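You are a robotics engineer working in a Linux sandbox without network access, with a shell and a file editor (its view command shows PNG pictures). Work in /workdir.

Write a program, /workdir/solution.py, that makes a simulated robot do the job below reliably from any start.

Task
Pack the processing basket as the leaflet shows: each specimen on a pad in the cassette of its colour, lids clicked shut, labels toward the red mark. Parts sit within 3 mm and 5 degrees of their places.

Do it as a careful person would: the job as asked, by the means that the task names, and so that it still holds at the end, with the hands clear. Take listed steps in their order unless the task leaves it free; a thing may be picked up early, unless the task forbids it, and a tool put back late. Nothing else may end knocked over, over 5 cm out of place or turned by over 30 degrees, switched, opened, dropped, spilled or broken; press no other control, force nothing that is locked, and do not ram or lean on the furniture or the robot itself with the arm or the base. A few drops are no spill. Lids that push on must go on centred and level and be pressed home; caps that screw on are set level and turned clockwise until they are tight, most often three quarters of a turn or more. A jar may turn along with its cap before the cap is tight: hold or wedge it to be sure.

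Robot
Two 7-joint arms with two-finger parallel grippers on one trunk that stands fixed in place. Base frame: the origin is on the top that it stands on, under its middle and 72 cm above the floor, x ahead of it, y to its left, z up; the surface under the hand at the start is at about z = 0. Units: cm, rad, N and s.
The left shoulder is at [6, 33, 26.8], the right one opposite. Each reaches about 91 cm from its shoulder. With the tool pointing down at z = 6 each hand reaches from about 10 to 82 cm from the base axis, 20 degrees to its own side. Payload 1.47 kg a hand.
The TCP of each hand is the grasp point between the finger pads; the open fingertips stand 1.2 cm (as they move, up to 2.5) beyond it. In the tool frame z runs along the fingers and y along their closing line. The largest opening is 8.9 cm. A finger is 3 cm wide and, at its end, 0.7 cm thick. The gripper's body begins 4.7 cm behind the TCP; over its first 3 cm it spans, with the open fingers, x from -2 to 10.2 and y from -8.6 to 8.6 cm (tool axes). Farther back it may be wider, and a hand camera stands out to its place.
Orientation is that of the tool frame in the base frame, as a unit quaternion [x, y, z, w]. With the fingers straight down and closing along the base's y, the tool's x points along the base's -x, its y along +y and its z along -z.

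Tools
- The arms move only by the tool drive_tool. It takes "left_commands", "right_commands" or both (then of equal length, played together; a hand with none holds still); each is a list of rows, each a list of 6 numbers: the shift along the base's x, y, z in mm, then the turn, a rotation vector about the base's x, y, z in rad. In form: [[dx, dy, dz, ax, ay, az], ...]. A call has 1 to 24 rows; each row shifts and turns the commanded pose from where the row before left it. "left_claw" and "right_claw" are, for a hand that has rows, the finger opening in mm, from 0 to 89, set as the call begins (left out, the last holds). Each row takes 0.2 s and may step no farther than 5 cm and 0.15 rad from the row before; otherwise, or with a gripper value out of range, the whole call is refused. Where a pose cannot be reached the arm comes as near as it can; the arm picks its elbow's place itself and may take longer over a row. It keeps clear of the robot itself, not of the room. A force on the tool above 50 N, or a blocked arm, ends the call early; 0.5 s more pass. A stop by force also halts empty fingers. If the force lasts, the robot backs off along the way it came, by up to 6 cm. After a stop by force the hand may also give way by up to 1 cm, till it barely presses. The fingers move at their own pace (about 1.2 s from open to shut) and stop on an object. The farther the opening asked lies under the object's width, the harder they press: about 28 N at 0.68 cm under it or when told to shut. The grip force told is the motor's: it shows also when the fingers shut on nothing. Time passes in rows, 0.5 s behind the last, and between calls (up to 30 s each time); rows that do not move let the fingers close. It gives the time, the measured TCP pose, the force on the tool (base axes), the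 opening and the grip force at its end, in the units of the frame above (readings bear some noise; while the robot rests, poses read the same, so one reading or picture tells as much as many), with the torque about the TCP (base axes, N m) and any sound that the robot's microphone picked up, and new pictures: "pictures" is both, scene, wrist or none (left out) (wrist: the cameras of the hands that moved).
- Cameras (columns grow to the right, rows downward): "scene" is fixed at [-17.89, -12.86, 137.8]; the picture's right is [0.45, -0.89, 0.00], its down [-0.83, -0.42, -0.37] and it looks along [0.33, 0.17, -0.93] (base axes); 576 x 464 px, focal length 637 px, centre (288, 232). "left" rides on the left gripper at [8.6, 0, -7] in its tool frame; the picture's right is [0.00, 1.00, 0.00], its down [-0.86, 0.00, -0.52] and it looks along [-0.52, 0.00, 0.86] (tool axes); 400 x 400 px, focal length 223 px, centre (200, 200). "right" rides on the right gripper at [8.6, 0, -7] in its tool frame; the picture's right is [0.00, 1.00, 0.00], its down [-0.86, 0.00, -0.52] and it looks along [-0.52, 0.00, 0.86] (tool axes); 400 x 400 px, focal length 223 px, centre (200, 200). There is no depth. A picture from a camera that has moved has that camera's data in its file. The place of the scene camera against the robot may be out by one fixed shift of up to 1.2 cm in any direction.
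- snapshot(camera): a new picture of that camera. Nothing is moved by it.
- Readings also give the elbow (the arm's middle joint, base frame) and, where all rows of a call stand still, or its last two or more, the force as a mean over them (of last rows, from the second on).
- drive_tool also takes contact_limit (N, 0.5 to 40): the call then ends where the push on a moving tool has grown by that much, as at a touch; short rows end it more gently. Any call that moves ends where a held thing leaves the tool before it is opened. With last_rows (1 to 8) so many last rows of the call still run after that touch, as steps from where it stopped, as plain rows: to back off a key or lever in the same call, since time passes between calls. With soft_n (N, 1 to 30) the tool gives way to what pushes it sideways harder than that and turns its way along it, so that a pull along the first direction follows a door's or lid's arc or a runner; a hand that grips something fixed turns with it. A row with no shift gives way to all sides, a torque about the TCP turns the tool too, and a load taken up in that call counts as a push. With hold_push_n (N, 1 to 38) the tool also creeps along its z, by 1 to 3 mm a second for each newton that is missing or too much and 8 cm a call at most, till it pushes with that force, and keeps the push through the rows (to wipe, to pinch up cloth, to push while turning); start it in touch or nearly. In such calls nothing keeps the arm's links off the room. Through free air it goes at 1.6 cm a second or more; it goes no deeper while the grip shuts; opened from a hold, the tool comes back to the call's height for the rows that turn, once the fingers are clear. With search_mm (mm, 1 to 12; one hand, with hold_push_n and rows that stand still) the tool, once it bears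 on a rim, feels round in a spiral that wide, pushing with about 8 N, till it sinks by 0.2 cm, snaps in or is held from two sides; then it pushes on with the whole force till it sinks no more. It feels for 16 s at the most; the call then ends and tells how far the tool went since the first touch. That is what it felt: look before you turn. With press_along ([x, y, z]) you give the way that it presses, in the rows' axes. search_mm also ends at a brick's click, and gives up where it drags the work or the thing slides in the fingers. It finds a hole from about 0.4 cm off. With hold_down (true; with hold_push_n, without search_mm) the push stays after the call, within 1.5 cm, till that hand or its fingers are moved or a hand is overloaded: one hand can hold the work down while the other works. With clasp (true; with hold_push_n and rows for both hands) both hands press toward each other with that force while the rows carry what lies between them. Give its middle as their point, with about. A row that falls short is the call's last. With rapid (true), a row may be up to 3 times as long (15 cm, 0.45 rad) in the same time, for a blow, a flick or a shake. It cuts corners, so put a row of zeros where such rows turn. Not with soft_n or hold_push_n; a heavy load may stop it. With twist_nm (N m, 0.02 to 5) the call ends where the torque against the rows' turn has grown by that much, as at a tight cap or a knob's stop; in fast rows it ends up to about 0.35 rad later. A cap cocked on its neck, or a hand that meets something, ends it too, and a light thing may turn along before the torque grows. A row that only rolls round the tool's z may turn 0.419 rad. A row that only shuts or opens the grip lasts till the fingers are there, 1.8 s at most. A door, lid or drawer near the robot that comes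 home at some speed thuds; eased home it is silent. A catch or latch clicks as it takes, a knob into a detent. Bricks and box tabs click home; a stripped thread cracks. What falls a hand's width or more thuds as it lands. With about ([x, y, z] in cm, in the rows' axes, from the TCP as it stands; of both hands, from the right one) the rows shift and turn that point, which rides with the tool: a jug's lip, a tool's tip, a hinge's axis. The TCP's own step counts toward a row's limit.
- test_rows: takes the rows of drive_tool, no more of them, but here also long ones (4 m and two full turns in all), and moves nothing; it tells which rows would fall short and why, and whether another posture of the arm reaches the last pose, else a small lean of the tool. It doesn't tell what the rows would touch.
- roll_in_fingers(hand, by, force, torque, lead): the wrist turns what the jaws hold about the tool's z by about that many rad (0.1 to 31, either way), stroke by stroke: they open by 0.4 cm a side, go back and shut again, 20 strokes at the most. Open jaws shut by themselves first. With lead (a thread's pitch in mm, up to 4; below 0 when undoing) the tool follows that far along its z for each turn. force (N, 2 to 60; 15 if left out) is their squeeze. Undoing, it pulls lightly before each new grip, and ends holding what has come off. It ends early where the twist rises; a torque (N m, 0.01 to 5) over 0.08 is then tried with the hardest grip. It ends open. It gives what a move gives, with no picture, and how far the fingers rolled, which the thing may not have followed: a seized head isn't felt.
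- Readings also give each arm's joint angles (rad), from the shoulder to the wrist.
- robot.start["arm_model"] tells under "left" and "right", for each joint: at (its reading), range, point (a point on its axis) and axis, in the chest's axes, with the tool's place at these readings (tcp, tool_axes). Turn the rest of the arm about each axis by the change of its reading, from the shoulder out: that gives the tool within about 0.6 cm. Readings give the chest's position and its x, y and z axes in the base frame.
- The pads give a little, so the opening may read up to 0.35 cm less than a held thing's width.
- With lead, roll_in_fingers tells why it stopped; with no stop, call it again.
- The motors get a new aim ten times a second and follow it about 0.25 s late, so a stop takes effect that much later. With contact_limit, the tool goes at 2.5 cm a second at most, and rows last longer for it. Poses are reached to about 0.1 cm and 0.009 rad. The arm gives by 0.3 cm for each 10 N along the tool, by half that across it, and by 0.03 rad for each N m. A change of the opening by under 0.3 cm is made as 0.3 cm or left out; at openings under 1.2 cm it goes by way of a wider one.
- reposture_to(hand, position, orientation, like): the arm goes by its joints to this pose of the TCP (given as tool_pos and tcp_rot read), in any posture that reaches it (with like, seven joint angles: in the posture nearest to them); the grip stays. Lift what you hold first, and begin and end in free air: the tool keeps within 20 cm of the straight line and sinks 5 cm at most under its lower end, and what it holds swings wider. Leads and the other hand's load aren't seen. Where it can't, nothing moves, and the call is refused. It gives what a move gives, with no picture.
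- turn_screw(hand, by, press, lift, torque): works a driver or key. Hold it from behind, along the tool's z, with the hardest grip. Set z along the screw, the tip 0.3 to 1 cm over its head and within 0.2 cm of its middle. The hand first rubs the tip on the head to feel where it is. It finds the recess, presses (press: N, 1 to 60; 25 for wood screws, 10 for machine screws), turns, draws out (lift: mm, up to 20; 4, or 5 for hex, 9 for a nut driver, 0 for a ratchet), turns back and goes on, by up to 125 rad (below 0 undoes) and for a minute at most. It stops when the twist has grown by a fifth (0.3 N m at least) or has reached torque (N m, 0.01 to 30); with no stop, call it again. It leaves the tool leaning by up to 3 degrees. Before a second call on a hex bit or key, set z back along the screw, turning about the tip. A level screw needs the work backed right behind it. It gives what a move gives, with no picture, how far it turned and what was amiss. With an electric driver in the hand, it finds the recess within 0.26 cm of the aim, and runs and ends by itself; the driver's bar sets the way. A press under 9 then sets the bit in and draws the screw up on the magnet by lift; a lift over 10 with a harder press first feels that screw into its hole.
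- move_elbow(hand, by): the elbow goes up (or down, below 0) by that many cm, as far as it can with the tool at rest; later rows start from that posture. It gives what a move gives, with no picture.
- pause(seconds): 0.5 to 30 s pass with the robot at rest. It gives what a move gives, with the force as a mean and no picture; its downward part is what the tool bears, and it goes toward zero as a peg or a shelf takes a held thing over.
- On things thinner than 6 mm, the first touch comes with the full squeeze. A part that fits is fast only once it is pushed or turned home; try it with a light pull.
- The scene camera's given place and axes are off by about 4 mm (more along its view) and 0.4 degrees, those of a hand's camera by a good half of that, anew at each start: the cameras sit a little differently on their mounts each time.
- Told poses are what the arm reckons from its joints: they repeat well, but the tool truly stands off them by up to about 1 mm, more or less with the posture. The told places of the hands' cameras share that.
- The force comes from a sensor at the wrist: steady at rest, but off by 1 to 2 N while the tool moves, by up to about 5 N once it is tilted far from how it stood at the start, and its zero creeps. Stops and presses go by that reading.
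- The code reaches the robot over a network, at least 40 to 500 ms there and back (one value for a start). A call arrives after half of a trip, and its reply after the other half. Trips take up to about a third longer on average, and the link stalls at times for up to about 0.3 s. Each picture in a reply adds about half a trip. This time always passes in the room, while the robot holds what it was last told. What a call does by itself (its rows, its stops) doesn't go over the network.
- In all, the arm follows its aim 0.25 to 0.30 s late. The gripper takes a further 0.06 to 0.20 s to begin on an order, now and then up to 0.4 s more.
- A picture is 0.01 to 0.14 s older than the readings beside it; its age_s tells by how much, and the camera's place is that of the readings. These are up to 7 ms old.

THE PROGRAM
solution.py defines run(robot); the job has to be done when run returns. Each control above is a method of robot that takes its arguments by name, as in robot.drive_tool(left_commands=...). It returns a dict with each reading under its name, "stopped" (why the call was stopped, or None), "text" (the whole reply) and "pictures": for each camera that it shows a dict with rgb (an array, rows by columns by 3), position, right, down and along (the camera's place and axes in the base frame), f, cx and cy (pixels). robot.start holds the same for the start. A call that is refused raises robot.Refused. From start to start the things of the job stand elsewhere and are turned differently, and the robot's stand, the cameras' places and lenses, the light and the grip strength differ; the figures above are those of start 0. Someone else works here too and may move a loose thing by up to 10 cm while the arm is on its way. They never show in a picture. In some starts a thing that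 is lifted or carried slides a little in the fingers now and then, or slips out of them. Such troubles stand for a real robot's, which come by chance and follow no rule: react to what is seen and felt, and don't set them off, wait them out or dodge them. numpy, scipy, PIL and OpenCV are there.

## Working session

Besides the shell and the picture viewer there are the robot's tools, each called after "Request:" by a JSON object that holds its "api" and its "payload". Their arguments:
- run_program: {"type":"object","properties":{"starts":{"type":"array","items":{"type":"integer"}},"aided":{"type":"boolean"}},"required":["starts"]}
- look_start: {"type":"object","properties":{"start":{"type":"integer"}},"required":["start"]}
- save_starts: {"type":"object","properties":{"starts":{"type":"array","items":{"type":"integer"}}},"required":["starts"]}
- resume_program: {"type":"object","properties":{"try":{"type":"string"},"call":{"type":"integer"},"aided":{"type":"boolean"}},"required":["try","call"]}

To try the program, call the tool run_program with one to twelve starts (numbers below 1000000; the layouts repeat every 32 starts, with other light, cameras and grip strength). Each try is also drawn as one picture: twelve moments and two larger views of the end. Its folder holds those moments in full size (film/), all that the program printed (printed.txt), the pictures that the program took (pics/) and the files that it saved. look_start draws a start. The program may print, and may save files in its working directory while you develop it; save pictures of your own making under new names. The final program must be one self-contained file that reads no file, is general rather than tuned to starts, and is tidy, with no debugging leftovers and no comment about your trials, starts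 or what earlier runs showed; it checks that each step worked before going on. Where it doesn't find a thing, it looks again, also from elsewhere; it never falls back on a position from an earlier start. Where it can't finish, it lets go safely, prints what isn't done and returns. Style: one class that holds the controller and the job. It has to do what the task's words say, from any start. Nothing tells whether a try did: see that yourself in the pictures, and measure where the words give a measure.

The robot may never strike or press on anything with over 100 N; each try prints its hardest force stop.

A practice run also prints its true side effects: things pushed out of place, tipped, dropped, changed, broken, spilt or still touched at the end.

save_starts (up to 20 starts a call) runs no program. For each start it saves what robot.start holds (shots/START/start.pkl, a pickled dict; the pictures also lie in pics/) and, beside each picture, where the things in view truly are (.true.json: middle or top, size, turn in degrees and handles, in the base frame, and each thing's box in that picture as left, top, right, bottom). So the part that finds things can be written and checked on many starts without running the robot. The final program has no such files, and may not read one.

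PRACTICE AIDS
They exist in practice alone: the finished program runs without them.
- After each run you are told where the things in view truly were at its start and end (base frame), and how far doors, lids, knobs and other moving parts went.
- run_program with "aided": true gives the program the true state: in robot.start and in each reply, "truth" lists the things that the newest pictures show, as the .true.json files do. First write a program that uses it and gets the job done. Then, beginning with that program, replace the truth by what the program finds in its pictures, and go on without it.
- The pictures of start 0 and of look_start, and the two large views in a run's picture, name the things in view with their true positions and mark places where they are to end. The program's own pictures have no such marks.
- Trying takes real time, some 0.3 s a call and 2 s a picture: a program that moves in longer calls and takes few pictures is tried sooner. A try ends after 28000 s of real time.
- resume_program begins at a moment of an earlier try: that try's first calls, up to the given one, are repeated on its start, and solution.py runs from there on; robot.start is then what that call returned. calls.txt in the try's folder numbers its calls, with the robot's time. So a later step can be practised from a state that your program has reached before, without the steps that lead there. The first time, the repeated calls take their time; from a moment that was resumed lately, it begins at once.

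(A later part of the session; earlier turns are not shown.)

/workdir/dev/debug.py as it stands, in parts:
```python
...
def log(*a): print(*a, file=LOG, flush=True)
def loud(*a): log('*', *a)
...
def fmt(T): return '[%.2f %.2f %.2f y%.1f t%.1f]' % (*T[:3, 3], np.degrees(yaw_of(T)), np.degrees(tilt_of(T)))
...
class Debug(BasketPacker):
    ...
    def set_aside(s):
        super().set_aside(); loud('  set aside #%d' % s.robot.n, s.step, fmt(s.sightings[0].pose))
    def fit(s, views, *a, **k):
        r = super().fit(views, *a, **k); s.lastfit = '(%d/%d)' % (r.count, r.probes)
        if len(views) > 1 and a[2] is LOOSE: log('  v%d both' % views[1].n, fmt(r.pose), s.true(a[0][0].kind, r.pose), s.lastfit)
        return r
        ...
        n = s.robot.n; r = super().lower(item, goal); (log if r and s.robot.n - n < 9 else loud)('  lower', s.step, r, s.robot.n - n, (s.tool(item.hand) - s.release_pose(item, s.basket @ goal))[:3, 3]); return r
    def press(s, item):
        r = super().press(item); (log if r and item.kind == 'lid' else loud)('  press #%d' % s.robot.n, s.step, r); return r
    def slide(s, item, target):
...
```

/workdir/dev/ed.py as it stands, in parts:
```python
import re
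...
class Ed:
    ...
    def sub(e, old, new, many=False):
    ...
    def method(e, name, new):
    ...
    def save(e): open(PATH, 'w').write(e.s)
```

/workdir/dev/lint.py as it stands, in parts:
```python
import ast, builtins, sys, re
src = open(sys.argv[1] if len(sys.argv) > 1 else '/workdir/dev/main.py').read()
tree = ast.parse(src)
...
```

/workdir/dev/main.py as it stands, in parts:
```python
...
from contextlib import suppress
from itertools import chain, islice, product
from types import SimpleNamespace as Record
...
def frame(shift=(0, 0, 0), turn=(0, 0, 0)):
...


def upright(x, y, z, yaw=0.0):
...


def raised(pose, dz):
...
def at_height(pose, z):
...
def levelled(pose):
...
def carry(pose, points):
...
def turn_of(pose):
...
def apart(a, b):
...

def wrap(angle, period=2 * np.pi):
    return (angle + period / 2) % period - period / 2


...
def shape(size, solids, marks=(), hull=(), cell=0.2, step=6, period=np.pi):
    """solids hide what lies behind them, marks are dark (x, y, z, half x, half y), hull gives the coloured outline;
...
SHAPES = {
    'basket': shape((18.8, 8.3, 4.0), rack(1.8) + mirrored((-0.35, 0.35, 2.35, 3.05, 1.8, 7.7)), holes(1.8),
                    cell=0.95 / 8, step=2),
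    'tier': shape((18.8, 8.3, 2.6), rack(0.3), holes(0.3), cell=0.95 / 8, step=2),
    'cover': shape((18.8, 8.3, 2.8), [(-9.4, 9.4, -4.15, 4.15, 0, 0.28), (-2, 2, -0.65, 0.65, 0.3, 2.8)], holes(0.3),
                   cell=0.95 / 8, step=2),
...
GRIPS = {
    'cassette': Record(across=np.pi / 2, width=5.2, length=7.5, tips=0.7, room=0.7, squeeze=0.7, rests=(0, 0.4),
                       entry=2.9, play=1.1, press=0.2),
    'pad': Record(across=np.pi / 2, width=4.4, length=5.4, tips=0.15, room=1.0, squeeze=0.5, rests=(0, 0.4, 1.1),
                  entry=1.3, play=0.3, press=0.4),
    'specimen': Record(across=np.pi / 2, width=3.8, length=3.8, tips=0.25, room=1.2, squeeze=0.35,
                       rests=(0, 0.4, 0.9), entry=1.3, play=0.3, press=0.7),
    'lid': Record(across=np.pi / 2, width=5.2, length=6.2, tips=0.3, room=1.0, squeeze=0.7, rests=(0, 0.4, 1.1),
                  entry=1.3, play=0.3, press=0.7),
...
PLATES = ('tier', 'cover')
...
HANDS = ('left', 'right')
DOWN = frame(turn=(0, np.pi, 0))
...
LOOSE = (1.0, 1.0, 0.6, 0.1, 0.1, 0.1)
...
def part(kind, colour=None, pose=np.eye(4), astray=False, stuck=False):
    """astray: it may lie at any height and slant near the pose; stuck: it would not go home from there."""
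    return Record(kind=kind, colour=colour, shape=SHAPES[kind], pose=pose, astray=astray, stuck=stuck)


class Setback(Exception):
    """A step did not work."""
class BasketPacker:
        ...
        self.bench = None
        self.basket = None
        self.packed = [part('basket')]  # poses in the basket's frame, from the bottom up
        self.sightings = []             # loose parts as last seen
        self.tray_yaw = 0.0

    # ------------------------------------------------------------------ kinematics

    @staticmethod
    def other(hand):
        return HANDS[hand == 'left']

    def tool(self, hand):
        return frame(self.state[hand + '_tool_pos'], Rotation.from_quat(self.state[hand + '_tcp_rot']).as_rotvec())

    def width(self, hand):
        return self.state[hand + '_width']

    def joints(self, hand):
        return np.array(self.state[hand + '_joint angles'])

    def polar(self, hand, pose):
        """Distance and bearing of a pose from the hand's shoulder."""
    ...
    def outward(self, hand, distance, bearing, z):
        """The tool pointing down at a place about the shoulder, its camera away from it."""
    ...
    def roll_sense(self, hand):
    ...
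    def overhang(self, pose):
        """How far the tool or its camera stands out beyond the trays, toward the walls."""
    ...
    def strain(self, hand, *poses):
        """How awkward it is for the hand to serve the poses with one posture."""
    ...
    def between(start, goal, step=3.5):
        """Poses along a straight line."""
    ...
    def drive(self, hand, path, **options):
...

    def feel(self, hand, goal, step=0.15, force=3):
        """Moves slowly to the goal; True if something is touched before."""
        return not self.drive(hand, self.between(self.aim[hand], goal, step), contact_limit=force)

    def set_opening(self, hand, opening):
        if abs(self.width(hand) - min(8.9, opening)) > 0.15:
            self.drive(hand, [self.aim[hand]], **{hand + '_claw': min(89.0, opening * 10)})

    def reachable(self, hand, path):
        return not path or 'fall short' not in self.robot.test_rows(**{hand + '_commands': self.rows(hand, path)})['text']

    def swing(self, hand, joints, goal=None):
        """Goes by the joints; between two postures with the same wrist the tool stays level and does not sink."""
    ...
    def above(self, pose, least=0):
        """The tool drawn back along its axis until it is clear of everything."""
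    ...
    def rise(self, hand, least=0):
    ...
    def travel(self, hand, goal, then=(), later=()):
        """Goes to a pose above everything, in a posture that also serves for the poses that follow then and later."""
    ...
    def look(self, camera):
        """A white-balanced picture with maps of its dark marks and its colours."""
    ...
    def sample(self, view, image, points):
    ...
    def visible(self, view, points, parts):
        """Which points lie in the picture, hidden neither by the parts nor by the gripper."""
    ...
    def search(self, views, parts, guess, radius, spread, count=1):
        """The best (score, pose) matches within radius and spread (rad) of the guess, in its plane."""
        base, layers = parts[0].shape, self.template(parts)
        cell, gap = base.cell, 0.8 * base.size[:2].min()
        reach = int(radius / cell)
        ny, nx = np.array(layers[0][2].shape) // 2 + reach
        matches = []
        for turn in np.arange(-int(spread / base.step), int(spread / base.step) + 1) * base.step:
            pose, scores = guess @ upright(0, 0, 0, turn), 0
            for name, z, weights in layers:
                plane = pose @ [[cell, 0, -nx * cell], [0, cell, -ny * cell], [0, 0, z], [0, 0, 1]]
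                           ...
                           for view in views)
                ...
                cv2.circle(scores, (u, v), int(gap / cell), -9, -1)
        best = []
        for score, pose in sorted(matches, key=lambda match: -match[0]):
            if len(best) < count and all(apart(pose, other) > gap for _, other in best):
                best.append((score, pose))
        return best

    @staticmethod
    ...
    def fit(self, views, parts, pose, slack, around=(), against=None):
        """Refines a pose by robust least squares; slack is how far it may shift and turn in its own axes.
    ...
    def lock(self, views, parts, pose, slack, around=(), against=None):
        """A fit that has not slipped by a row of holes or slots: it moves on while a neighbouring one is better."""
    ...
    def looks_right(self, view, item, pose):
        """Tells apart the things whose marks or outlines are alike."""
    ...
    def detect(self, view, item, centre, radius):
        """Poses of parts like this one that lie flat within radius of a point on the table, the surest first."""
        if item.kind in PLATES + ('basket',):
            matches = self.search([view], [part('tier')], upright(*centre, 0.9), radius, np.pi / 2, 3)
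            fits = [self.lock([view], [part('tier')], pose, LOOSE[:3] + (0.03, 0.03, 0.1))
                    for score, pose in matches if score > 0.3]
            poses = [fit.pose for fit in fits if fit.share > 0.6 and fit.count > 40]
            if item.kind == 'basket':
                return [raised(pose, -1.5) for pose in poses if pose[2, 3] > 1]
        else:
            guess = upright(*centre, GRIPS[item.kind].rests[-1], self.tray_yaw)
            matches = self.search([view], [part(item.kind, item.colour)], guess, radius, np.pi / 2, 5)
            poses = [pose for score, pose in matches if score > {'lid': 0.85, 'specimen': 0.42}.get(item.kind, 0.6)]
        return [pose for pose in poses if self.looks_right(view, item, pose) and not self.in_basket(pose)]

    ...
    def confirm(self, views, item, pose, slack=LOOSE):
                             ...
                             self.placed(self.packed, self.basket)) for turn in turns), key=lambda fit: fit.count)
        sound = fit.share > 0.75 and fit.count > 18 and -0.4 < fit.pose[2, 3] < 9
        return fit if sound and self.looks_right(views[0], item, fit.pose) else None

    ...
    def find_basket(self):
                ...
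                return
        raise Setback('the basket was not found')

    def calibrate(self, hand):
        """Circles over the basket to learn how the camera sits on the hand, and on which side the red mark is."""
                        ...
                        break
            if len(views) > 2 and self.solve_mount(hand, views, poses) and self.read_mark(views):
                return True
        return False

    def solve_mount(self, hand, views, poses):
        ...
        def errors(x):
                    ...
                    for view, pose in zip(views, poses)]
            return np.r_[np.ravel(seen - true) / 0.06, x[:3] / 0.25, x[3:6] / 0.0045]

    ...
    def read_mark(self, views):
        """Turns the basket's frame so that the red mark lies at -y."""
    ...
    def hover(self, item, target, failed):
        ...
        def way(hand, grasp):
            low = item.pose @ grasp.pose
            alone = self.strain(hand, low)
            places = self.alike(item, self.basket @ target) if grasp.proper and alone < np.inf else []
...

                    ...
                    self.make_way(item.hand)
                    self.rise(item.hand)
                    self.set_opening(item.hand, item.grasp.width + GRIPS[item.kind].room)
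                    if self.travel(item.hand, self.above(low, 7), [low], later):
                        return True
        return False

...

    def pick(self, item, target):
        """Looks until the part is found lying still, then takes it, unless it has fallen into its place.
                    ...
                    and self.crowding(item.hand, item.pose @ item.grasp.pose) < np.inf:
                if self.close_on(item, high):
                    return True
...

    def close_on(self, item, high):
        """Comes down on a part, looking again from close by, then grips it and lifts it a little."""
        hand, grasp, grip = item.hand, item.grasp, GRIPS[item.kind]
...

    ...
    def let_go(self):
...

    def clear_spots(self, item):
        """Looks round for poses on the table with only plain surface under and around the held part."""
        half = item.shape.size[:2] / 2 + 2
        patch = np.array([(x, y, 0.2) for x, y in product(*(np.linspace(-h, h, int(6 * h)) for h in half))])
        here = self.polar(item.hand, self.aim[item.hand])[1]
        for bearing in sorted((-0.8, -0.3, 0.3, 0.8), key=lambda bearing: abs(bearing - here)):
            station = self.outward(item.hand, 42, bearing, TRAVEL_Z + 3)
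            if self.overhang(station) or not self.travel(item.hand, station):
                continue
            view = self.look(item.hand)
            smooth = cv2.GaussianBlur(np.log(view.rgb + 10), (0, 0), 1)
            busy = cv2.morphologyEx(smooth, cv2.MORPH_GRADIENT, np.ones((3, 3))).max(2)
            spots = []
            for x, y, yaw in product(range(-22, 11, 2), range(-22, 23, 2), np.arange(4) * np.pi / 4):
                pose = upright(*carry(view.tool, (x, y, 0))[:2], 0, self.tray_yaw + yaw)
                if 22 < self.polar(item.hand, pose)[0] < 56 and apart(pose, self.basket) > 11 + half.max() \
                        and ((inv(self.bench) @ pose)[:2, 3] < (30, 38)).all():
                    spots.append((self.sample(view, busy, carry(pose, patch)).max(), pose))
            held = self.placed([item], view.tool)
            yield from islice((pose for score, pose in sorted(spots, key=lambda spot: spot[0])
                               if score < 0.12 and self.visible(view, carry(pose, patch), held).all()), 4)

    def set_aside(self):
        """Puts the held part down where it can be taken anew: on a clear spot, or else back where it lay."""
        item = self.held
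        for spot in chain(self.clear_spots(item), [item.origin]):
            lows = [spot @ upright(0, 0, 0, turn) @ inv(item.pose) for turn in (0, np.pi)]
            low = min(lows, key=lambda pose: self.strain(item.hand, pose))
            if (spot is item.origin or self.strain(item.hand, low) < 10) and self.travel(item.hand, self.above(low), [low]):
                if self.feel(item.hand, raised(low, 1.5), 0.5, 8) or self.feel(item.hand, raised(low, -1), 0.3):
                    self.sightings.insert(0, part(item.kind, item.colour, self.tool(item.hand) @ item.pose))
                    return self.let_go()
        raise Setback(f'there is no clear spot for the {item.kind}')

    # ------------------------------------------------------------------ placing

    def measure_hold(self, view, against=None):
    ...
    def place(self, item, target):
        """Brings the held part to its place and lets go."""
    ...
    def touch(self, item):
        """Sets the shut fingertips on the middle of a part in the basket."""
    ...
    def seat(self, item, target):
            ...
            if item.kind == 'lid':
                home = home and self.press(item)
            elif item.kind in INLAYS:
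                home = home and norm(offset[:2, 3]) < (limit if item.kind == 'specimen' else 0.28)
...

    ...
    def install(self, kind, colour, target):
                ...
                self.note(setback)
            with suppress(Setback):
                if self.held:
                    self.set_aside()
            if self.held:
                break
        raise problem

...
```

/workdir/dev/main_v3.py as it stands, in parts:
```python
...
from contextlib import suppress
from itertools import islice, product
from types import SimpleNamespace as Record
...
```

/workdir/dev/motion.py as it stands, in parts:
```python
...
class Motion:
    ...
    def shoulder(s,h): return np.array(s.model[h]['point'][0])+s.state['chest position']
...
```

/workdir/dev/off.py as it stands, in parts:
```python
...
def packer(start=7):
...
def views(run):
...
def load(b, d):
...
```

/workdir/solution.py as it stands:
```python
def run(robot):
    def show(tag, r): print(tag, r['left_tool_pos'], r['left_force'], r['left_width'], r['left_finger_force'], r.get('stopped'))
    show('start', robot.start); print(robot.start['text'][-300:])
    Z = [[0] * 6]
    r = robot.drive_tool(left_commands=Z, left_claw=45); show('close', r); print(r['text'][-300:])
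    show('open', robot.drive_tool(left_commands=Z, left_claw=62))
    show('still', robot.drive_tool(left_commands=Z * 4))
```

```bash
cd /workdir; cp dev/main.py dev/main_v4.py; cat > /tmp/e.py <<'EOF'
import sys; sys.path.insert(0,'/workdir/dev')
from ed import Ed
e=Ed()
e.method('move', '''
    def move(self, hand, *goals, step=3.5):
        path = [pose for a, b in zip((self.aim[hand], *goals), goals) for pose in self.between(a, b, step)]
        if not self.drive(hand, path + path[-1:]) and self.state['stopped']:
            raise Setback(f'the {hand} hand was stopped on its way')
''')
e.method('feel', '''
    def feel(self, hand, goal, step=0.15, force=3):
        """Moves slowly to the goal; True if something is touched before, twice at the same place."""
        touched = None
        while not self.drive(hand, self.between(self.aim[hand], goal, step), contact_limit=force):
            left = norm((goal - self.tool(hand))[:3, 3])
            if touched is not None and left > touched - 0.15:
                return True
            touched = left
        return False
''')
e.method('glide', '''
    def glide(self, hand, joints, goal):
        """Swings to the goal or, where that is refused with a part in the fingers, drives there round the shoulder."""
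        if self.swing(hand, joints, goal):
            return True
        start, end = (np.r_[self.polar(hand, pose), pose[2, 3], self.twist(hand, pose),
                            turn_of(inv(levelled(pose) @ DOWN) @ pose)] for pose in (self.aim[hand], goal))
        twist = start[3] + self.roll_sense(hand) * (joints - self.joints(hand))[6]
        end[3] = twist + wrap(end[3] - twist)
        arc = [self.outward(hand, *x[:3]) @ upright(0, 0, 0, -x[3]) @ frame(turn=x[4:])
               for x in np.linspace(start, end, 7)[1:]]
        if self.held and self.reachable(hand, arc):
            self.move(hand, *arc)
            return True
        return False
''')
e.sub('''        if item.kind in PLATES + ('basket',):
            matches = self.search([view], [part('tier')], upright(*centre, 0.9), radius, np.pi / 2, 3)
            fits = [self.lock([view], [part('tier')], pose, LOOSE[:3] + (0.03, 0.03, 0.1))
                    for score, pose in matches if score > 0.3]
            poses = [fit.pose for fit in fits if fit.share > 0.6 and fit.count > 40]
            if item.kind == 'basket':
                return [raised(pose, -1.5) for pose in poses if pose[2, 3] > 1]
''', '''        if item.kind in PLATES + ('basket',):
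            floor = [part('tier')]
            matches = [match for z in ((0.8, 1.5, 2.2) if item.kind == 'basket' else (0.3,))
                       for match in self.search([view], floor, upright(*centre, z), radius, np.pi / 2, 4)]
            fits = [self.lock([view], floor, pose, LOOSE[:3] + (0.03, 0.03, 0.1)) for score, pose in matches if score > 0.3]
            poses = [pose for _, pose in distinct([(3 * fit.count - 2 * fit.probes, fit.pose) for fit in fits
                                                   if fit.share > 0.75 and fit.count > 40], 8)]
            if item.kind == 'basket':
                return [raised(pose, -1.5) for pose in sorted(poses, key=lambda pose: -pose[2, 3])
                        if pose[2, 3] > 0.7 and self.looks_right(view, floor[0], pose)]
''')
e.sub('''        best = []
        for score, pose in sorted(matches, key=lambda match: -match[0]):
            if len(best) < count and all(apart(pose, other) > gap for _, other in best):
                best.append((score, pose))
        return best
''', '''        return distinct(matches, gap)[:count]
''')
e.sub('''def wrap(angle''', '''def distinct(matches, gap):
    """The (score, pose) matches that have no better one within the gap, the best first."""
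    best = []
    for score, pose in sorted(matches, key=lambda match: -match[0]):
        if all(apart(pose, other) > gap for _, other in best):
            best.append((score, pose))
    return best


def wrap(angle''')
e.sub("sound = fit.share > 0.75 and fit.count > 18", "sound = fit.share > (0.88 if item.kind in PLATES else 0.75) and fit.count > 18")
e.sub('''            if len(views) > 2 and self.solve_mount(hand, views, poses) and self.read_mark(views):
                return True
''', '''            if len(views) > 2 and self.solve_mount(hand, views, poses):
                return self.read_mark(views)
''')
e.sub('''                return
        raise Setback('the basket was not found')
''', '''                return
            self.basket, self.mount = None, {hand: np.eye(4) for hand in HANDS}
        raise Setback('the basket was not found')
''')
e.sub("x[:3] / 0.25, x[3:6] / 0.0045]", "x[:3] / (0.2, 0.2, 0.45), x[3:6] / 0.004]")
e.sub("length=6.2, tips=0.3,", "length=6.2, tips=0.22,")
e.sub('''    """astray: it may lie at any height and slant near the pose; stuck: it would not go home from there."""
    return Record(kind=kind, colour=colour, shape=SHAPES[kind], pose=pose, astray=astray, stuck=stuck)
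''', '''    """astray: it may lie at any height and slant near the pose; stuck: it would not go home from there;
    spots: where each hand could put it down."""
    return Record(kind=kind, colour=colour, shape=SHAPES[kind], pose=pose, astray=astray, stuck=stuck, spots={})
''')
e.sub('''                    self.rise(item.hand)
                    self.set_opening(item.hand, item.grasp.width''', '''                    self.rise(item.hand)
                    if item.hand not in item.spots and not (item.grasp.proper and self.lies_flat(item)):
                        item.spots[item.hand] = self.clear_spots(item)
                    self.set_opening(item.hand, item.grasp.width''')
e.sub('''    def pick(self, item, target):''', '''    @staticmethod
    def lies_flat(item):
        return item.pose[2, 3] in GRIPS[item.kind].rests

    def pick(self, item, target):''')
e.sub("if self.close_on(item, high):", "if self.close_on(item, high, 0.1 * bool(failed)):")
e.sub('''    def close_on(self, item, high):
        """Comes down on a part, looking again from close by, then grips it and lifts it a little."""''', '''    def close_on(self, item, high, sink):
        """Comes down on a part, looking again from close by, then grips it (deeper by sink) and lifts it a little."""''')
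e.sub('''        low = item.pose @ grasp.pose
        self.feel(hand, item.pose @ ready, 0.5, 8)''', '''        low = item.pose @ grasp.pose @ upright(0, 0, sink)
        self.feel(hand, item.pose @ ready, 0.5, 8)''')
e.method('clear_spots', '''
    def clear_spots(self, item):
        """Looks round for poses on the table with only plain surface under and around the part, the nearest first."""
        hand, half, spots = item.hand, item.shape.size[:2] / 2 + 2, []
        patch = np.array([(x, y, 0.2) for x, y in product(*(np.linspace(-h, h, int(6 * h)) for h in half))])
        for bearing in sorted((-0.8, -0.3, 0.3, 0.8), key=lambda bearing: abs(bearing - self.polar(hand, item.pose)[1])):
            station = self.outward(hand, 42, bearing, 24)
            if len(spots) > 8 or self.overhang(station) or not self.travel(hand, station):
                continue
            view = self.look(hand)
            smooth = cv2.GaussianBlur(np.log(view.rgb + 10), (0, 0), 1)
            busy = cv2.morphologyEx(smooth, cv2.MORPH_GRADIENT, np.ones((3, 3))).max(2)
            for x, y, yaw in product(range(-22, 15, 2), range(-26, 27, 2), np.arange(4) * np.pi / 4):
                pose = upright(*carry(view.tool, (x, y, 0))[:2], 0, self.tray_yaw + yaw)
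                if 22 < self.polar(hand, pose)[0] < 56 and apart(pose, self.basket) > 11 + half.max() \\
                        and ((inv(self.bench) @ pose)[:2, 3] < (30, 38)).all() \\
                        and self.sample(view, busy, carry(pose, patch)).max() < 0.1 \\
                        and self.visible(view, carry(pose, patch), []).all():
                    spots.append((-apart(pose, item.pose) - apart(pose, self.basket), pose))
        return [pose for _, pose in distinct(spots, 3)[:8]]
''')
e.method('set_aside', '''
    def set_aside(self):
        """Puts the held part down where it can be taken anew: on a clear spot, back where it lay, or right below."""
        item = self.held
        lows = [min((spot @ upright(0, 0, 0, turn) @ inv(item.pose) for turn in (0, np.pi)),
                    key=lambda pose: self.strain(item.hand, pose)) for spot in item.spots.get(item.hand, ())]
        lows = [low for low in lows if self.strain(item.hand, low) < 10] + [item.origin @ inv(item.pose)]
        for low in lows + [at_height(self.aim[item.hand], 3)]:
            with suppress(Setback):
                if self.held and self.travel(item.hand, self.above(low), [low]) and (
                        self.feel(item.hand, raised(low, 1.5), 0.5, 8) or self.feel(item.hand, raised(low, -1), 0.3)):
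                    self.sightings.insert(0, part(item.kind, item.colour, self.tool(item.hand) @ item.pose))
                    self.let_go()
''')
e.sub('''            with suppress(Setback):
                if self.held:
                    self.set_aside()
            if self.held:
                break
''', '''            if self.held:
                self.set_aside()
            if self.held:
                break
''')
e.sub('''        with suppress(Setback):
            if self.held:
                self.set_aside()
        for hand''', '''        if self.held:
            self.set_aside()
        for hand''')
e.sub("from itertools import chain, islice, product", "from itertools import islice, product")
e.method('press', '''
    def press(self, item, *forces):
        """Presses a part home with one force after another; True once it has clicked."""
        for force in forces if self.touch(item) else ():
            if not self.clicked:
                self.drive(item.hand, [self.aim[item.hand]] * 6, hold_push_n=force)
        return self.clicked
''')
e.sub("home = home and self.press(item)", "home = home and self.press(item, 14, 26, 38)")
e.sub("                self.press(item)\n", "                self.press(item, 14)\n")
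e.save()
EOF
python3 /tmp/e.py; python3 dev/lint.py
python3 - <<'EOF'
p='/workdir/dev/debug.py'; s=open(p).read()
s=s.replace("def press(s, item):\n        r = super().press(item)","def press(s, item, *a):\n        r = super().press(item, *a)")
s=s.replace("    def fit(s, views","    def clear_spots(s, item):\n        t = time.time(); r = super().clear_spots(item); loud('  v%d spots' % (s.nv - 1), s.step, len(r), [fmt(p) for p in r[:1]], '%ds' % (time.time() - t)); return r\n    def glide(s, hand, *a):\n        n = s.robot.refused; r = super().glide(hand, *a)\n        if s.robot.refused > n: (log if r else loud)('  arc #%d' % s.robot.n, s.step, r, np.round(s.joints(hand), 1))\n        return r\n    def fit(s, views")
s=s.replace("s.step, fmt(s.sightings[0].pose))","s.step, s.held is None and fmt(s.sightings[0].pose), s.held is None and s.sightings[0].astray and 'DROPPED' or '')")
open(p,'w').write(s)
EOF
cat > /tmp/t.py <<'EOF'
import sys; sys.path.insert(0,'/workdir/dev')
from off import *
import re
for run in sorted(glob.glob('/workdir/runs/017_*')):
    run=run.split('/')[-1]; V=pickle.load(open('/workdir/runs/%s/views000.pkl'%run,'rb')); b=packer(int(run[9:]))
    v=load(b,V[1]); t=time.time()
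    print(run,[fmt(p) for p in b.detect(v,part('basket'),carry(v.tool,(-4,0,0))[:2],30)],[x['centre'] for x in V[1]['truth'] if 'processing' in x['name']],'%.1f'%(time.time()-t))
V=views('017_start25'); b=packer(25); v=load(b,V[98])
for k in PLATES: print([fmt(p) for p in b.detect(v,part(k),carry(v.tool,(-4,0,0))[:2],30)])
EOF
python3 /tmp/t.py
```

```text
never called __init__
unknown attrs set()
unused top []
long lines [765, 780, 1086, 1180] lines 1294
017_start12 ['[23.61 -5.70 0.18 y8.1 t0.1]', '[40.41 11.15 -0.56 y-1.1 t0.3]'] [[23.8, -5.5, 3.9]] 4.1
017_start17 ['[24.80 3.50 0.12 y9.1 t0.2]', '[41.61 26.97 -0.74 y-90.5 t0.3]'] [[24.7, 3.5, 3.9]] 3.4
017_start2 ['[24.56 7.22 0.11 y-19.7 t0.1]'] [[24.7, 7.0, 3.9]] 3.2
017_start21 ['[32.21 -8.06 0.61 y-23.3 t0.1]'] [[32.1, -8.1, 3.9]] 2.9
017_start22 ['[18.85 -8.94 -0.04 y51.0 t0.2]'] [[18.9, -8.9, 3.9]] 3.1
017_start24 ['[24.44 -2.56 0.05 y14.3 t0.2]', '[48.11 20.55 -0.78 y83.9 t0.2]'] [[24.2, -2.7, 3.9]] 3.3
017_start25 ['[50.30 21.28 -0.06 y67.1 t0.1]'] [[50.2, 21.3, 3.9]] 3.2
017_start29 ['[23.34 2.13 -0.04 y-66.9 t0.1]', '[44.09 26.56 -0.79 y-86.2 t0.4]'] [[23.7, 2.2, 3.9]] 3.1
017_start3 ['[24.58 15.11 -0.60 y39.4 t0.1]'] [[24.8, 14.9, 3.9]] 3.4
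017_start4 ['[18.73 -2.91 -0.08 y71.9 t0.5]'] [[19.1, -3.0, 3.9]] 3.5
017_start7 ['[23.48 6.33 -0.33 y75.7 t0.6]'] [[23.6, 6.6, 3.9]] 3.3
017_start9 ['[18.69 -4.97 -0.00 y74.8 t0.3]'] [[18.8, -5.0, 3.9]] 3.6
['[77.35 3.70 0.41 y13.1 t0.1]', '[85.06 16.08 0.32 y13.4 t0.3]']
['[75.00 13.74 0.47 y13.1 t0.4]']
```

```bash
cd /workdir; sed -i 's/if pose\[2, 3\] > 0.7 and self.looks_right/if pose[2, 3] > 0.5 and self.looks_right/' dev/main.py; cat dev/main.py dev/debug.py > solution.py
```

```text
(no output)
```

Request:
{"api": "run_program", "payload": {"starts": [3,4,7,9,17,22,25,21,2,12], "aided": true}}

```text
start 3: the program ran to its end; ended at 1208 s after 717 calls; force stops 0; side effects: none; picture: runs/019_start3/film.png
truly, at the start (base frame, cm): processing basket middle [24.8, 14.9, 3.9], turned -141.0 degrees; upper tier middle [38.2, 41.2, 1.7], turned -82.0 degrees; large cassette middle [25.9, 54.0, 1.3], turned -82.0 degrees; biopsy pad middle [24.1, -2.7, 1.3], turned -84.0 degrees; inked specimen middle [33.4, -17.8, 1.3], turned -84.0 degrees; large cassette middle [18.5, 33.3, 1.3], turned -82.0 degrees; biopsy pad middle [24.9, -10.6, 1.3], turned -84.0 degrees; inked specimen middle [31.8, -1.9, 1.3], turned -84.0 degrees; large cassette middle [15.7, 52.1, 1.3], turned -82.0 degrees; biopsy pad middle [25.7, -18.6, 1.3], turned -84.0 degrees; inked specimen middle [34.3, -25.8, 1.3], turned -84.0 degrees; large cassette middle [17.1, 42.7, 1.3], turned -82.0 degrees; biopsy pad middle [26.5, -26.6, 1.3], turned -84.0 degrees; inked specimen middle [32.6, -9.9, 1.3], turned -84.0 degrees; basket cover middle [28.0, 39.7, 1.8], turned -82.0 degrees; cassette lid middle [40.1, -1.1, 1.4], turned -84.0 degrees
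truly, at the end (base frame, cm): processing basket middle [24.8, 14.9, 3.9], turned -141.0 degrees; upper tier middle [24.9, 14.9, 5.2], turned -141.0 degrees; basket cover middle [24.8, 14.9, 7.9], turned -141.0 degrees; cassette tray middle [27.3, 44.1, 0.5], turned -82.0 degrees; towel middle [26.2, -59.7, 0.1], its own corners [[3.6, -47.0, 0.1], [7.8, -76.9, 0.2], [47.8, -71.8, 0.1], [43.6, -42.0, 0.1]], 100% lying open; basket leaflet middle [60.6, 28.6, 13.3], turned -76.0 degrees; specimen tray middle [33.5, -13.8, 0.6], turned -84.0 degrees
The basket is packed.
['11:cassette of the cassette', '11:cassette of the cassette']
worst true: [('9:tier', [0.06, 0.08, -0.1, 0.0, 0.0]), ('6:specimen', [0.01, 0.14, -0.02, 0.0, 0.0])]
calls 714 refused 3 views 131 real 2628

start 4: the program ran to its end; ended at 2493 s after 1646 calls; force stops 0; side effects: none; picture: runs/019_start4/film.png
truly, at the start (base frame, cm): processing basket middle [19.1, -3.0, 3.9], turned 71.0 degrees; upper tier middle [44.7, 24.1, 1.7], turned -92.0 degrees; large cassette middle [34.7, 38.8, 1.3], turned -92.0 degrees; biopsy pad middle [21.4, -20.5, 1.3], turned -92.0 degrees; inked specimen middle [28.6, -36.8, 1.3], turned -92.0 degrees; large cassette middle [23.9, 19.6, 1.3], turned -92.0 degrees; biopsy pad middle [21.1, -28.5, 1.3], turned -92.0 degrees; inked specimen middle [29.2, -20.8, 1.3], turned -92.0 degrees; large cassette middle [24.4, 38.6, 1.3], turned -92.0 degrees; biopsy pad middle [20.8, -36.5, 1.3], turned -92.0 degrees; inked specimen middle [28.2, -44.8, 1.3], turned -92.0 degrees; large cassette middle [24.9, 32.0, 1.3], turned -91.0 degrees; biopsy pad middle [20.5, -44.5, 1.3], turned -92.0 degrees; inked specimen middle [28.9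, -28.8, 1.3], turned -92.0 degrees; basket cover middle [34.5, 24.3, 1.8], turned -92.0 degrees; cassette lid middle [37.5, -21.1, 1.4], turned -92.0 degrees
truly, at the end (base frame, cm): 
Stopped, as no lid was found that could be taken. Not packed: lid, cover
['1:cassette left the fingers', '8:lid left the fingers', '8:lid hand was stopped', '8:lid left the fingers', '8:lid did not go', '8:lid left the fingers', '8:lid did not go', '8:lid did not go', '8:lid did not go', '10:cassette of the cassette']
worst true: [('14:specimen', [0.02, -0.15, 0.08, 0.0, 0.0]), ('3:pad', [-0.11, -0.09, 0.03, 0.0, 0.0])]
calls 1637 refused 9 views 174 real 5974

start 7: the program ran to its end; ended at 1254 s after 742 calls; force stops 0; side effects: none; picture: runs/019_start7/film.png
truly, at the start (base frame, cm): processing basket middle [23.6, 6.6, 3.9], turned -105.0 degrees; upper tier middle [42.7, 33.2, 1.7], turned -90.0 degrees; large cassette middle [32.2, 47.7, 1.3], turned -90.0 degrees; biopsy pad middle [20.9, -11.1, 1.3], turned -90.0 degrees; inked specimen middle [28.8, -27.0, 1.3], turned -90.0 degrees; large cassette middle [22.0, 28.2, 1.3], turned -90.0 degrees; biopsy pad middle [21.0, -19.1, 1.3], turned -90.0 degrees; inked specimen middle [28.7, -11.0, 1.3], turned -90.0 degrees; large cassette middle [21.9, 47.2, 1.3], turned -90.0 degrees; biopsy pad middle [21.0, -27.1, 1.3], turned -90.0 degrees; inked specimen middle [28.8, -35.0, 1.3], turned -90.0 degrees; large cassette middle [21.9, 37.7, 1.3], turned -90.0 degrees; biopsy pad middle [21.0, -35.1, 1.3], turned -90.0 degrees; inked specimen middle [28.8, -19.0, 1.3], turned -90.0 degrees; basket cover middle [32.4, 33.2, 1.8], turned -90.0 degrees; cassette lid middle [37.0, -11.0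, 1.4], turned -90.0 degrees
truly, at the end (base frame, cm): processing basket middle [32.0, 10.7, 3.9], turned -109.0 degrees; upper tier middle [32.1, 10.8, 5.2], turned -109.0 degrees; basket cover middle [32.1, 10.8, 7.9], turned -109.0 degrees; cassette tray middle [32.2, 37.7, 0.5], turned -90.0 degrees; specimen tray middle [29.3, -23.0, 0.6], turned -90.0 degrees; towel middle [15.6, -66.6, 0.1], its own corners [[-5.0, -50.9, 0.1], [-5.1, -81.0, 0.2], [35.2, -81.7, 0.1], [35.3, -51.5, 0.1]], 100% lying open
The basket is packed.
['3:pad of the pad', '9:tier left the fingers', '11:cassette left the fingers']
worst true: [('14:specimen', [0.01, 0.16, 0.08, -0.0, 0.0]), ('18:cover', [-0.13, 0.06, -0.1, 0.0, 0.0])]
calls 731 refused 11 views 134 real 2720

start 9: the program ran to its end; ended at 1201 s after 806 calls; force stops 0; side effects: none; picture: runs/019_start9/film.png
truly, at the start (base frame, cm): processing basket middle [18.8, -5.0, 3.9], turned 75.0 degrees; upper tier middle [47.2, 12.7, 1.7], turned -101.0 degrees; large cassette middle [45.9, 28.2, 1.3], turned -1.0 degrees; biopsy pad middle [19.0, -24.9, 1.3], turned -102.0 degrees; inked specimen middle [23.3, -42.1, 1.3], turned -102.0 degrees; large cassette middle [25.9, 11.6, 1.3], turned -101.0 degrees; biopsy pad middle [17.3, -32.7, 1.3], turned -102.0 degrees; inked specimen middle [26.6, -26.5, 1.3], turned -102.0 degrees; large cassette middle [29.4, 30.3, 1.3], turned -101.0 degrees; biopsy pad middle [15.7, -40.5, 1.3], turned -102.0 degrees; inked specimen middle [21.6, -50.0, 1.3], turned -102.0 degrees; large cassette middle [27.7, 20.9, 1.3], turned -101.0 degrees; biopsy pad middle [14.0, -48.4, 1.3], turned -102.0 degrees; inked specimen middle [25.0, -34.3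, 1.3], turned -102.0 degrees; basket cover middle [37.1, 14.6, 1.8], turned -101.0 degrees; cassette lid middle [34.7, -28.2, 1.4], turned -102.0 degrees
truly, at the end (base frame, cm): processing basket middle [18.8, -5.0, 3.9], turned 75.0 degrees; upper tier middle [18.9, -4.9, 5.2], turned 75.0 degrees; basket cover middle [18.8, -5.0, 7.9], turned -105.0 degrees; specimen tray middle [24.6, -38.3, 0.6], turned -102.0 degrees; cassette tray middle [37.8, 19.0, 0.5], turned -101.0 degrees; basket leaflet middle [59.2, -22.3, 13.3], turned -99.0 degrees
The basket is packed.
['13:pad of the pad', '15:specimen of the specimen', '15:specimen of the specimen']
worst true: [('16:lid', [0.21, -0.04, 0.2, 0.0, 0.0]), ('17:lid', [0.18, -0.02, 0.2, 0.0, 0.0])]
calls 791 refused 15 views 134 real 2617

start 17: the program ran to its end; ended at 1431 s after 951 calls; force stops 0; side effects: none; picture: runs/019_start17/film.png
truly, at the start (base frame, cm): processing basket middle [24.7, 3.5, 3.9], turned -171.0 degrees; upper tier middle [41.6, 27.0, 1.7], turned -91.0 degrees; large cassette middle [36.5, 41.9, 1.3], turned 92.0 degrees; biopsy pad middle [19.4, -14.7, 1.3], turned -91.0 degrees; inked specimen middle [27.0, -30.8, 1.3], turned -91.0 degrees; large cassette middle [20.9, 22.3, 1.3], turned -91.0 degrees; biopsy pad middle [19.3, -22.7, 1.3], turned -91.0 degrees; inked specimen middle [27.2, -14.8, 1.3], turned -91.0 degrees; large cassette middle [21.1, 41.3, 1.3], turned -91.0 degrees; biopsy pad middle [19.2, -30.7, 1.3], turned -91.0 degrees; inked specimen middle [26.9, -38.8, 1.3], turned -91.0 degrees; large cassette middle [21.0, 31.8, 1.3], turned -91.0 degrees; biopsy pad middle [19.1, -38.7, 1.3], turned -91.0 degrees; inked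 specimen middle [27.1, -22.8, 1.3], turned -91.0 degrees; basket cover middle [31.3, 27.2, 1.8], turned -91.0 degrees; cassette lid middle [35.5, -14.9, 1.4], turned -91.0 degrees
truly, at the end (base frame, cm): processing basket middle [24.7, 3.5, 3.9], turned -171.0 degrees; upper tier middle [24.8, 3.5, 5.2], turned 9.0 degrees; basket cover middle [24.7, 3.5, 7.9], turned 9.0 degrees; cassette tray middle [31.3, 31.7, 0.5], turned -91.0 degrees; specimen tray middle [27.6, -26.8, 0.6], turned -91.0 degrees; towel middle [13.1, -70.1, 0.1], its own corners [[-7.2, -54.0, 0.1], [-7.8, -84.2, 0.2], [32.5, -85.5, 0.1], [33.1, -55.4, 0.1]], 100% lying open
The basket is packed.
['2:cassette of the cassette', '2:cassette of the cassette', '3:pad of the pad', '3:pad of the pad', '11:cassette left the fingers', '12:pad of the pad', '12:pad of the pad', '17:lid left the fingers']
worst true: [('14:specimen', [-0.13, 0.12, 0.08, -0.0, 0.0]), ('4:pad', [-0.03, 0.12, 0.03, 1.0, 0.0])]
calls 914 refused 37 views 156 real 3076

start 22: the program ran to its end; ended at 930 s after 658 calls; force stops 0; side effects: none; picture: runs/019_start22/film.png
truly, at the start (base frame, cm): processing basket middle [18.9, -8.9, 3.9], turned -129.0 degrees; upper tier middle [46.1, 11.2, 1.7], turned -97.0 degrees; large cassette middle [37.6, 26.9, 1.3], turned -97.0 degrees; biopsy pad middle [19.2, -27.0, 1.3], turned -101.0 degrees; inked specimen middle [23.9, -44.1, 1.3], turned -101.0 degrees; large cassette middle [25.0, 8.8, 1.3], turned -97.0 degrees; biopsy pad middle [17.7, -34.8, 1.3], turned -101.0 degrees; inked specimen middle [26.9, -28.4, 1.3], turned -101.0 degrees; large cassette middle [27.3, 27.6, 1.3], turned -97.0 degrees; biopsy pad middle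 [16.2, -42.7, 1.3], turned -101.0 degrees; inked specimen middle [22.4, -52.0, 1.3], turned -101.0 degrees; large cassette middle [26.1, 18.2, 1.3], turned -97.0 degrees; biopsy pad middle [14.7, -50.5, 1.3], turned -101.0 degrees; inked specimen middle [25.4, -36.3, 1.3], turned -101.0 degrees; basket cover middle [35.9, 12.4, 1.8], turned -97.0 degrees; cassette lid middle [35.0, -30.0, 1.4], turned -101.0 degrees
truly, at the end (base frame, cm): processing basket middle [18.9, -8.9, 3.9], turned -129.0 degrees; upper tier middle [19.0, -8.9, 5.2], turned 51.0 degrees; basket cover middle [18.9, -8.9, 7.9], turned -129.0 degrees; specimen tray middle [25.1, -40.3, 0.6], turned -101.0 degrees; cassette tray middle [36.3, 16.9, 0.5], turned -97.0 degrees
The basket is packed.
worst true: [('17:lid', [-0.12, -0.0, 0.2, 0.0, 0.0]), ('16:lid', [-0.09, 0.07, 0.2, 0.0, 0.0])]
calls 657 refused 1 views 124 real 2113

start 25: the program ran to its end; ended at 1336 s after 824 calls; force stops 0; side effects: none; picture: runs/019_start25/film.png
truly, at the start (base frame, cm): processing basket middle [50.2, 21.3, 3.9], turned -113.0 degrees; upper tier middle [77.4, 3.6, 1.7], turned -167.0 degrees; large cassette middle [89.1, 17.1, 1.3], turned -167.0 degrees; biopsy pad middle [33.3, 14.1, 1.3], turned -169.0 degrees; inked specimen middle [19.0, 3.5, 1.3], turned -169.0 degrees; large cassette middle [67.8, 22.6, 1.3], turned -167.0 degrees; biopsy pad middle [25.4, 12.7, 1.3], turned -169.0 degrees; inked specimen middle [34.7, 6.5, 1.3], turned -169.0 degrees; large cassette middle [86.3, 27.0, 1.3], turned -167.0 degrees; biopsy pad middle [17.5, 11.2, 1.3], turned -169.0 degrees; inked specimen middle [11.1, 2.1, 1.3], turned -169.0 degrees; large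 cassette middle [77.0, 24.8, 1.3], turned -167.0 degrees; biopsy pad middle [9.7, 9.7, 1.3], turned -169.0 degrees; inked specimen middle [26.8, 5.0, 1.3], turned -169.0 degrees; basket cover middle [75.1, 13.7, 1.8], turned -167.0 degrees; cassette lid middle [36.2, -1.7, 1.4], turned -169.0 degrees
truly, at the end (base frame, cm): processing basket middle [50.2, 21.3, 3.9], turned -113.0 degrees; upper tier middle [50.3, 21.3, 5.2], turned 67.0 degrees; basket cover middle [50.2, 21.3, 7.9], turned -113.0 degrees; basket leaflet middle [65.9, -18.6, 13.3], turned -170.0 degrees; specimen tray middle [23.0, 3.8, 0.6], turned -169.0 degrees
The basket is packed.
['8:lid left the fingers', '10:cassette does not sit', '15:specimen left the fingers', '17:lid left the fingers', '17:lid left the fingers', '18:cover left the fingers']
worst true: [('14:specimen', [-0.11, 0.06, 0.08, 0.0, 0.0]), ('11:cassette', [-0.11, 0.06, 0.05, 0.0, 0.0])]
calls 824 refused 0 views 172 real 2965

start 21: the program ran to its end; ended at 1086 s after 625 calls; force stops 0; side effects: none; picture: runs/019_start21/film.png
truly, at the start (base frame, cm): processing basket middle [32.1, -8.1, 3.9], turned -23.0 degrees; upper tier middle [48.8, 16.0, 1.7], turned -99.0 degrees; large cassette middle [39.8, 27.7, 1.3], turned -97.0 degrees; inked specimen middle [26.9, -45.5, 1.3], turned -97.0 degrees; large cassette middle [27.2, 9.6, 1.3], turned -97.0 degrees; biopsy pad middle [20.2, -36.6, 1.3], turned -97.0 degrees; inked specimen middle [28.9, -29.6, 1.3], turned -97.0 degrees; large cassette middle [29.5, 28.5, 1.3], turned -97.0 degrees; biopsy pad middle [19.2, -44.5, 1.3], turned -97.0 degrees; inked specimen middle [26.0, -53.4, 1.3], turned -97.0 degrees; large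 cassette middle [28.3, 19.0, 1.3], turned -97.0 degrees; biopsy pad middle [18.2, -52.4, 1.3], turned -97.0 degrees; inked specimen middle [27.9, -37.5, 1.3], turned -97.0 degrees; basket cover middle [38.1, 13.3, 1.8], turned -97.0 degrees; cassette lid middle [37.1, -30.6, 1.4], turned -97.0 degrees; cassette lid middle [36.1, -38.5, 1.4], turned -97.0 degrees
truly, at the end (base frame, cm): processing basket middle [32.1, -8.1, 3.9], turned -23.0 degrees; upper tier middle [32.2, -8.1, 5.2], turned 157.0 degrees; basket cover middle [32.2, -8.1, 7.9], turned 157.0 degrees; specimen tray middle [27.9, -41.5, 0.6], turned -97.0 degrees; cassette tray middle [38.5, 17.8, 0.5], turned -97.0 degrees
The basket is packed.
worst true: [('16:lid', [0.11, 0.05, 0.2, 0.0, 0.0]), ('17:lid', [0.06, 0.03, 0.2, 0.0, 0.0])]
calls 621 refused 4 views 120 real 2394

start 2: the program ran to its end; ended at 206 s after 119 calls; force stops 0; side effects: cs pad3 is still touched; picture: runs/019_start2/film.png
truly, at the start (base frame, cm): processing basket middle [24.7, 7.0, 3.9], turned -20.0 degrees; upper tier middle [40.1, 32.6, 1.7], turned -86.0 degrees; large cassette middle [28.7, 46.3, 1.3], turned -86.0 degrees; biopsy pad middle [21.7, -11.1, 1.3], turned -85.0 degrees; inked specimen middle [31.0, -26.2, 1.3], turned -85.0 degrees; large cassette middle [19.8, 26.2, 1.3], turned -86.0 degrees; biopsy pad middle [22.4, -19.0, 1.3], turned -85.0 degrees; inked specimen middle [29.5, -10.3, 1.3], turned -85.0 degrees; large cassette middle [18.5, 45.1, 1.3], turned -86.0 degrees; biopsy pad middle [23.2, -27.0, 1.3], turned -85.0 degrees; inked specimen middle [31.7, -34.2, 1.3], turned -85.0 degrees; large cassette middle [19.2, 35.6, 1.3], turned -86.0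 degrees; biopsy pad middle [24.0, -34.9, 1.3], turned -85.0 degrees; inked specimen middle [30.2, -18.3, 1.3], turned -85.0 degrees; basket cover middle [29.9, 31.9, 1.8], turned -86.0 degrees; cassette lid middle [37.7, -9.5, 1.4], turned -85.0 degrees
truly, at the end (base frame, cm): processing basket middle [24.7, 7.0, 3.9], turned -20.0 degrees; upper tier middle [40.1, 32.6, 1.7], turned -86.0 degrees; large cassette middle [20.8, 8.3, 2.7], turned -19.0 degrees; biopsy pad middle [21.7, -11.1, 1.3], turned -85.0 degrees; inked specimen middle [31.0, -26.2, 1.3], turned -85.0 degrees; large cassette middle [28.5, 5.6, 2.7], turned -19.0 degrees; biopsy pad middle [22.4, -19.0, 1.3], turned -85.0 degrees; inked specimen middle [29.5, -10.3, 1.3], turned -85.0 degrees; large cassette middle [18.5, 45.1, 1.3], turned -86.0 degrees; biopsy pad middle [23.2, -27.0, 1.3], turned -85.0 degrees; inked specimen middle [31.7, -34.2, 1.3], turned -85.0 degrees; large cassette middle [19.2, 35.6, 1.3], turned -86.0 degrees; biopsy pad middle [28.9, -45.5, 27.7], turned -119.0 degrees; inked specimen middle [30.2, -18.3, 1.3], turned -85.0 degrees; basket cover middle [29.9, 31.9, 1.8], turned -86.0 degrees; cassette lid middle [37.7, -9.5, 1.4], turned -85.0 degrees
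Stopped, as the place of the pad is out of reach. Not packed: teal pad, teal pad, yellow specimen, green specimen, lid, lid, tier, blue cassette, orange cassette, teal pad, teal pad, blue specimen, orange specimen, lid, lid, cover
['3:pad of the pad']
worst true: [('1:cassette', [-0.01, -0.11, 0.05, 1.0, 0.0]), ('2:cassette', [-0.05, -0.02, 0.05, 1.0, 0.0])]
calls 114 refused 5 views 25 real 362

start 12: the program ran to its end; ended at 1177 s after 708 calls; force stops 1, the hardest at 50 N; side effects: none; picture: runs/019_start12/film.png
truly, at the start (base frame, cm): processing basket middle [23.8, -5.5, 3.9], turned 8.0 degrees; upper tier middle [45.3, 16.9, 1.7], turned -91.0 degrees; large cassette middle [40.4, 33.5, 1.3], turned 89.0 degrees; biopsy pad middle [23.7, -26.9, 1.3], turned -91.0 degrees; inked specimen middle [31.1, -43.0, 1.3], turned -91.0 degrees; large cassette middle [24.5, 12.3, 1.3], turned -91.0 degrees; biopsy pad middle [23.5, -34.8, 1.3], turned -91.0 degrees; inked specimen middle [31.5, -27.0, 1.3], turned -91.0 degrees; large cassette middle [30.3, 33.6, 1.3], turned 86.0 degrees; biopsy pad middle [23.3, -42.8, 1.3], turned -91.0 degrees; inked specimen middle [30.9, -51.0, 1.3], turned -91.0 degrees; large cassette middle [24.7, 21.8, 1.3], turned -91.0 degrees; biopsy pad middle [23.1, -50.8, 1.3], turned -91.0 degrees; inked specimen middle [31.3, -35.0, 1.3], turned -91.0 degrees; basket cover middle [35.0, 17.1, 1.8], turned -91.0 degrees; cassette lid middle [39.8, -27.2, 1.4], turned -91.0 degrees
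truly, at the end (base frame, cm): processing basket middle [23.8, -5.5, 3.9], turned 8.0 degrees; upper tier middle [23.8, -5.5, 5.2], turned 8.0 degrees; basket cover middle [23.8, -5.5, 7.9], turned 8.0 degrees; specimen tray middle [31.7, -39.0, 0.6], turned -91.0 degrees; cassette tray middle [35.0, 21.6, 0.5], turned -91.0 degrees
The basket is packed.
['7:lid left the fingers', '12:pad left the fingers', '17:lid left the fingers']
worst true: [('17:lid', [0.04, 0.08, 0.2, -0.0, 0.0]), ('1:cassette', [0.04, -0.14, 0.05, 0.0, 0.0])]
calls 706 refused 2 views 138 real 2568
```

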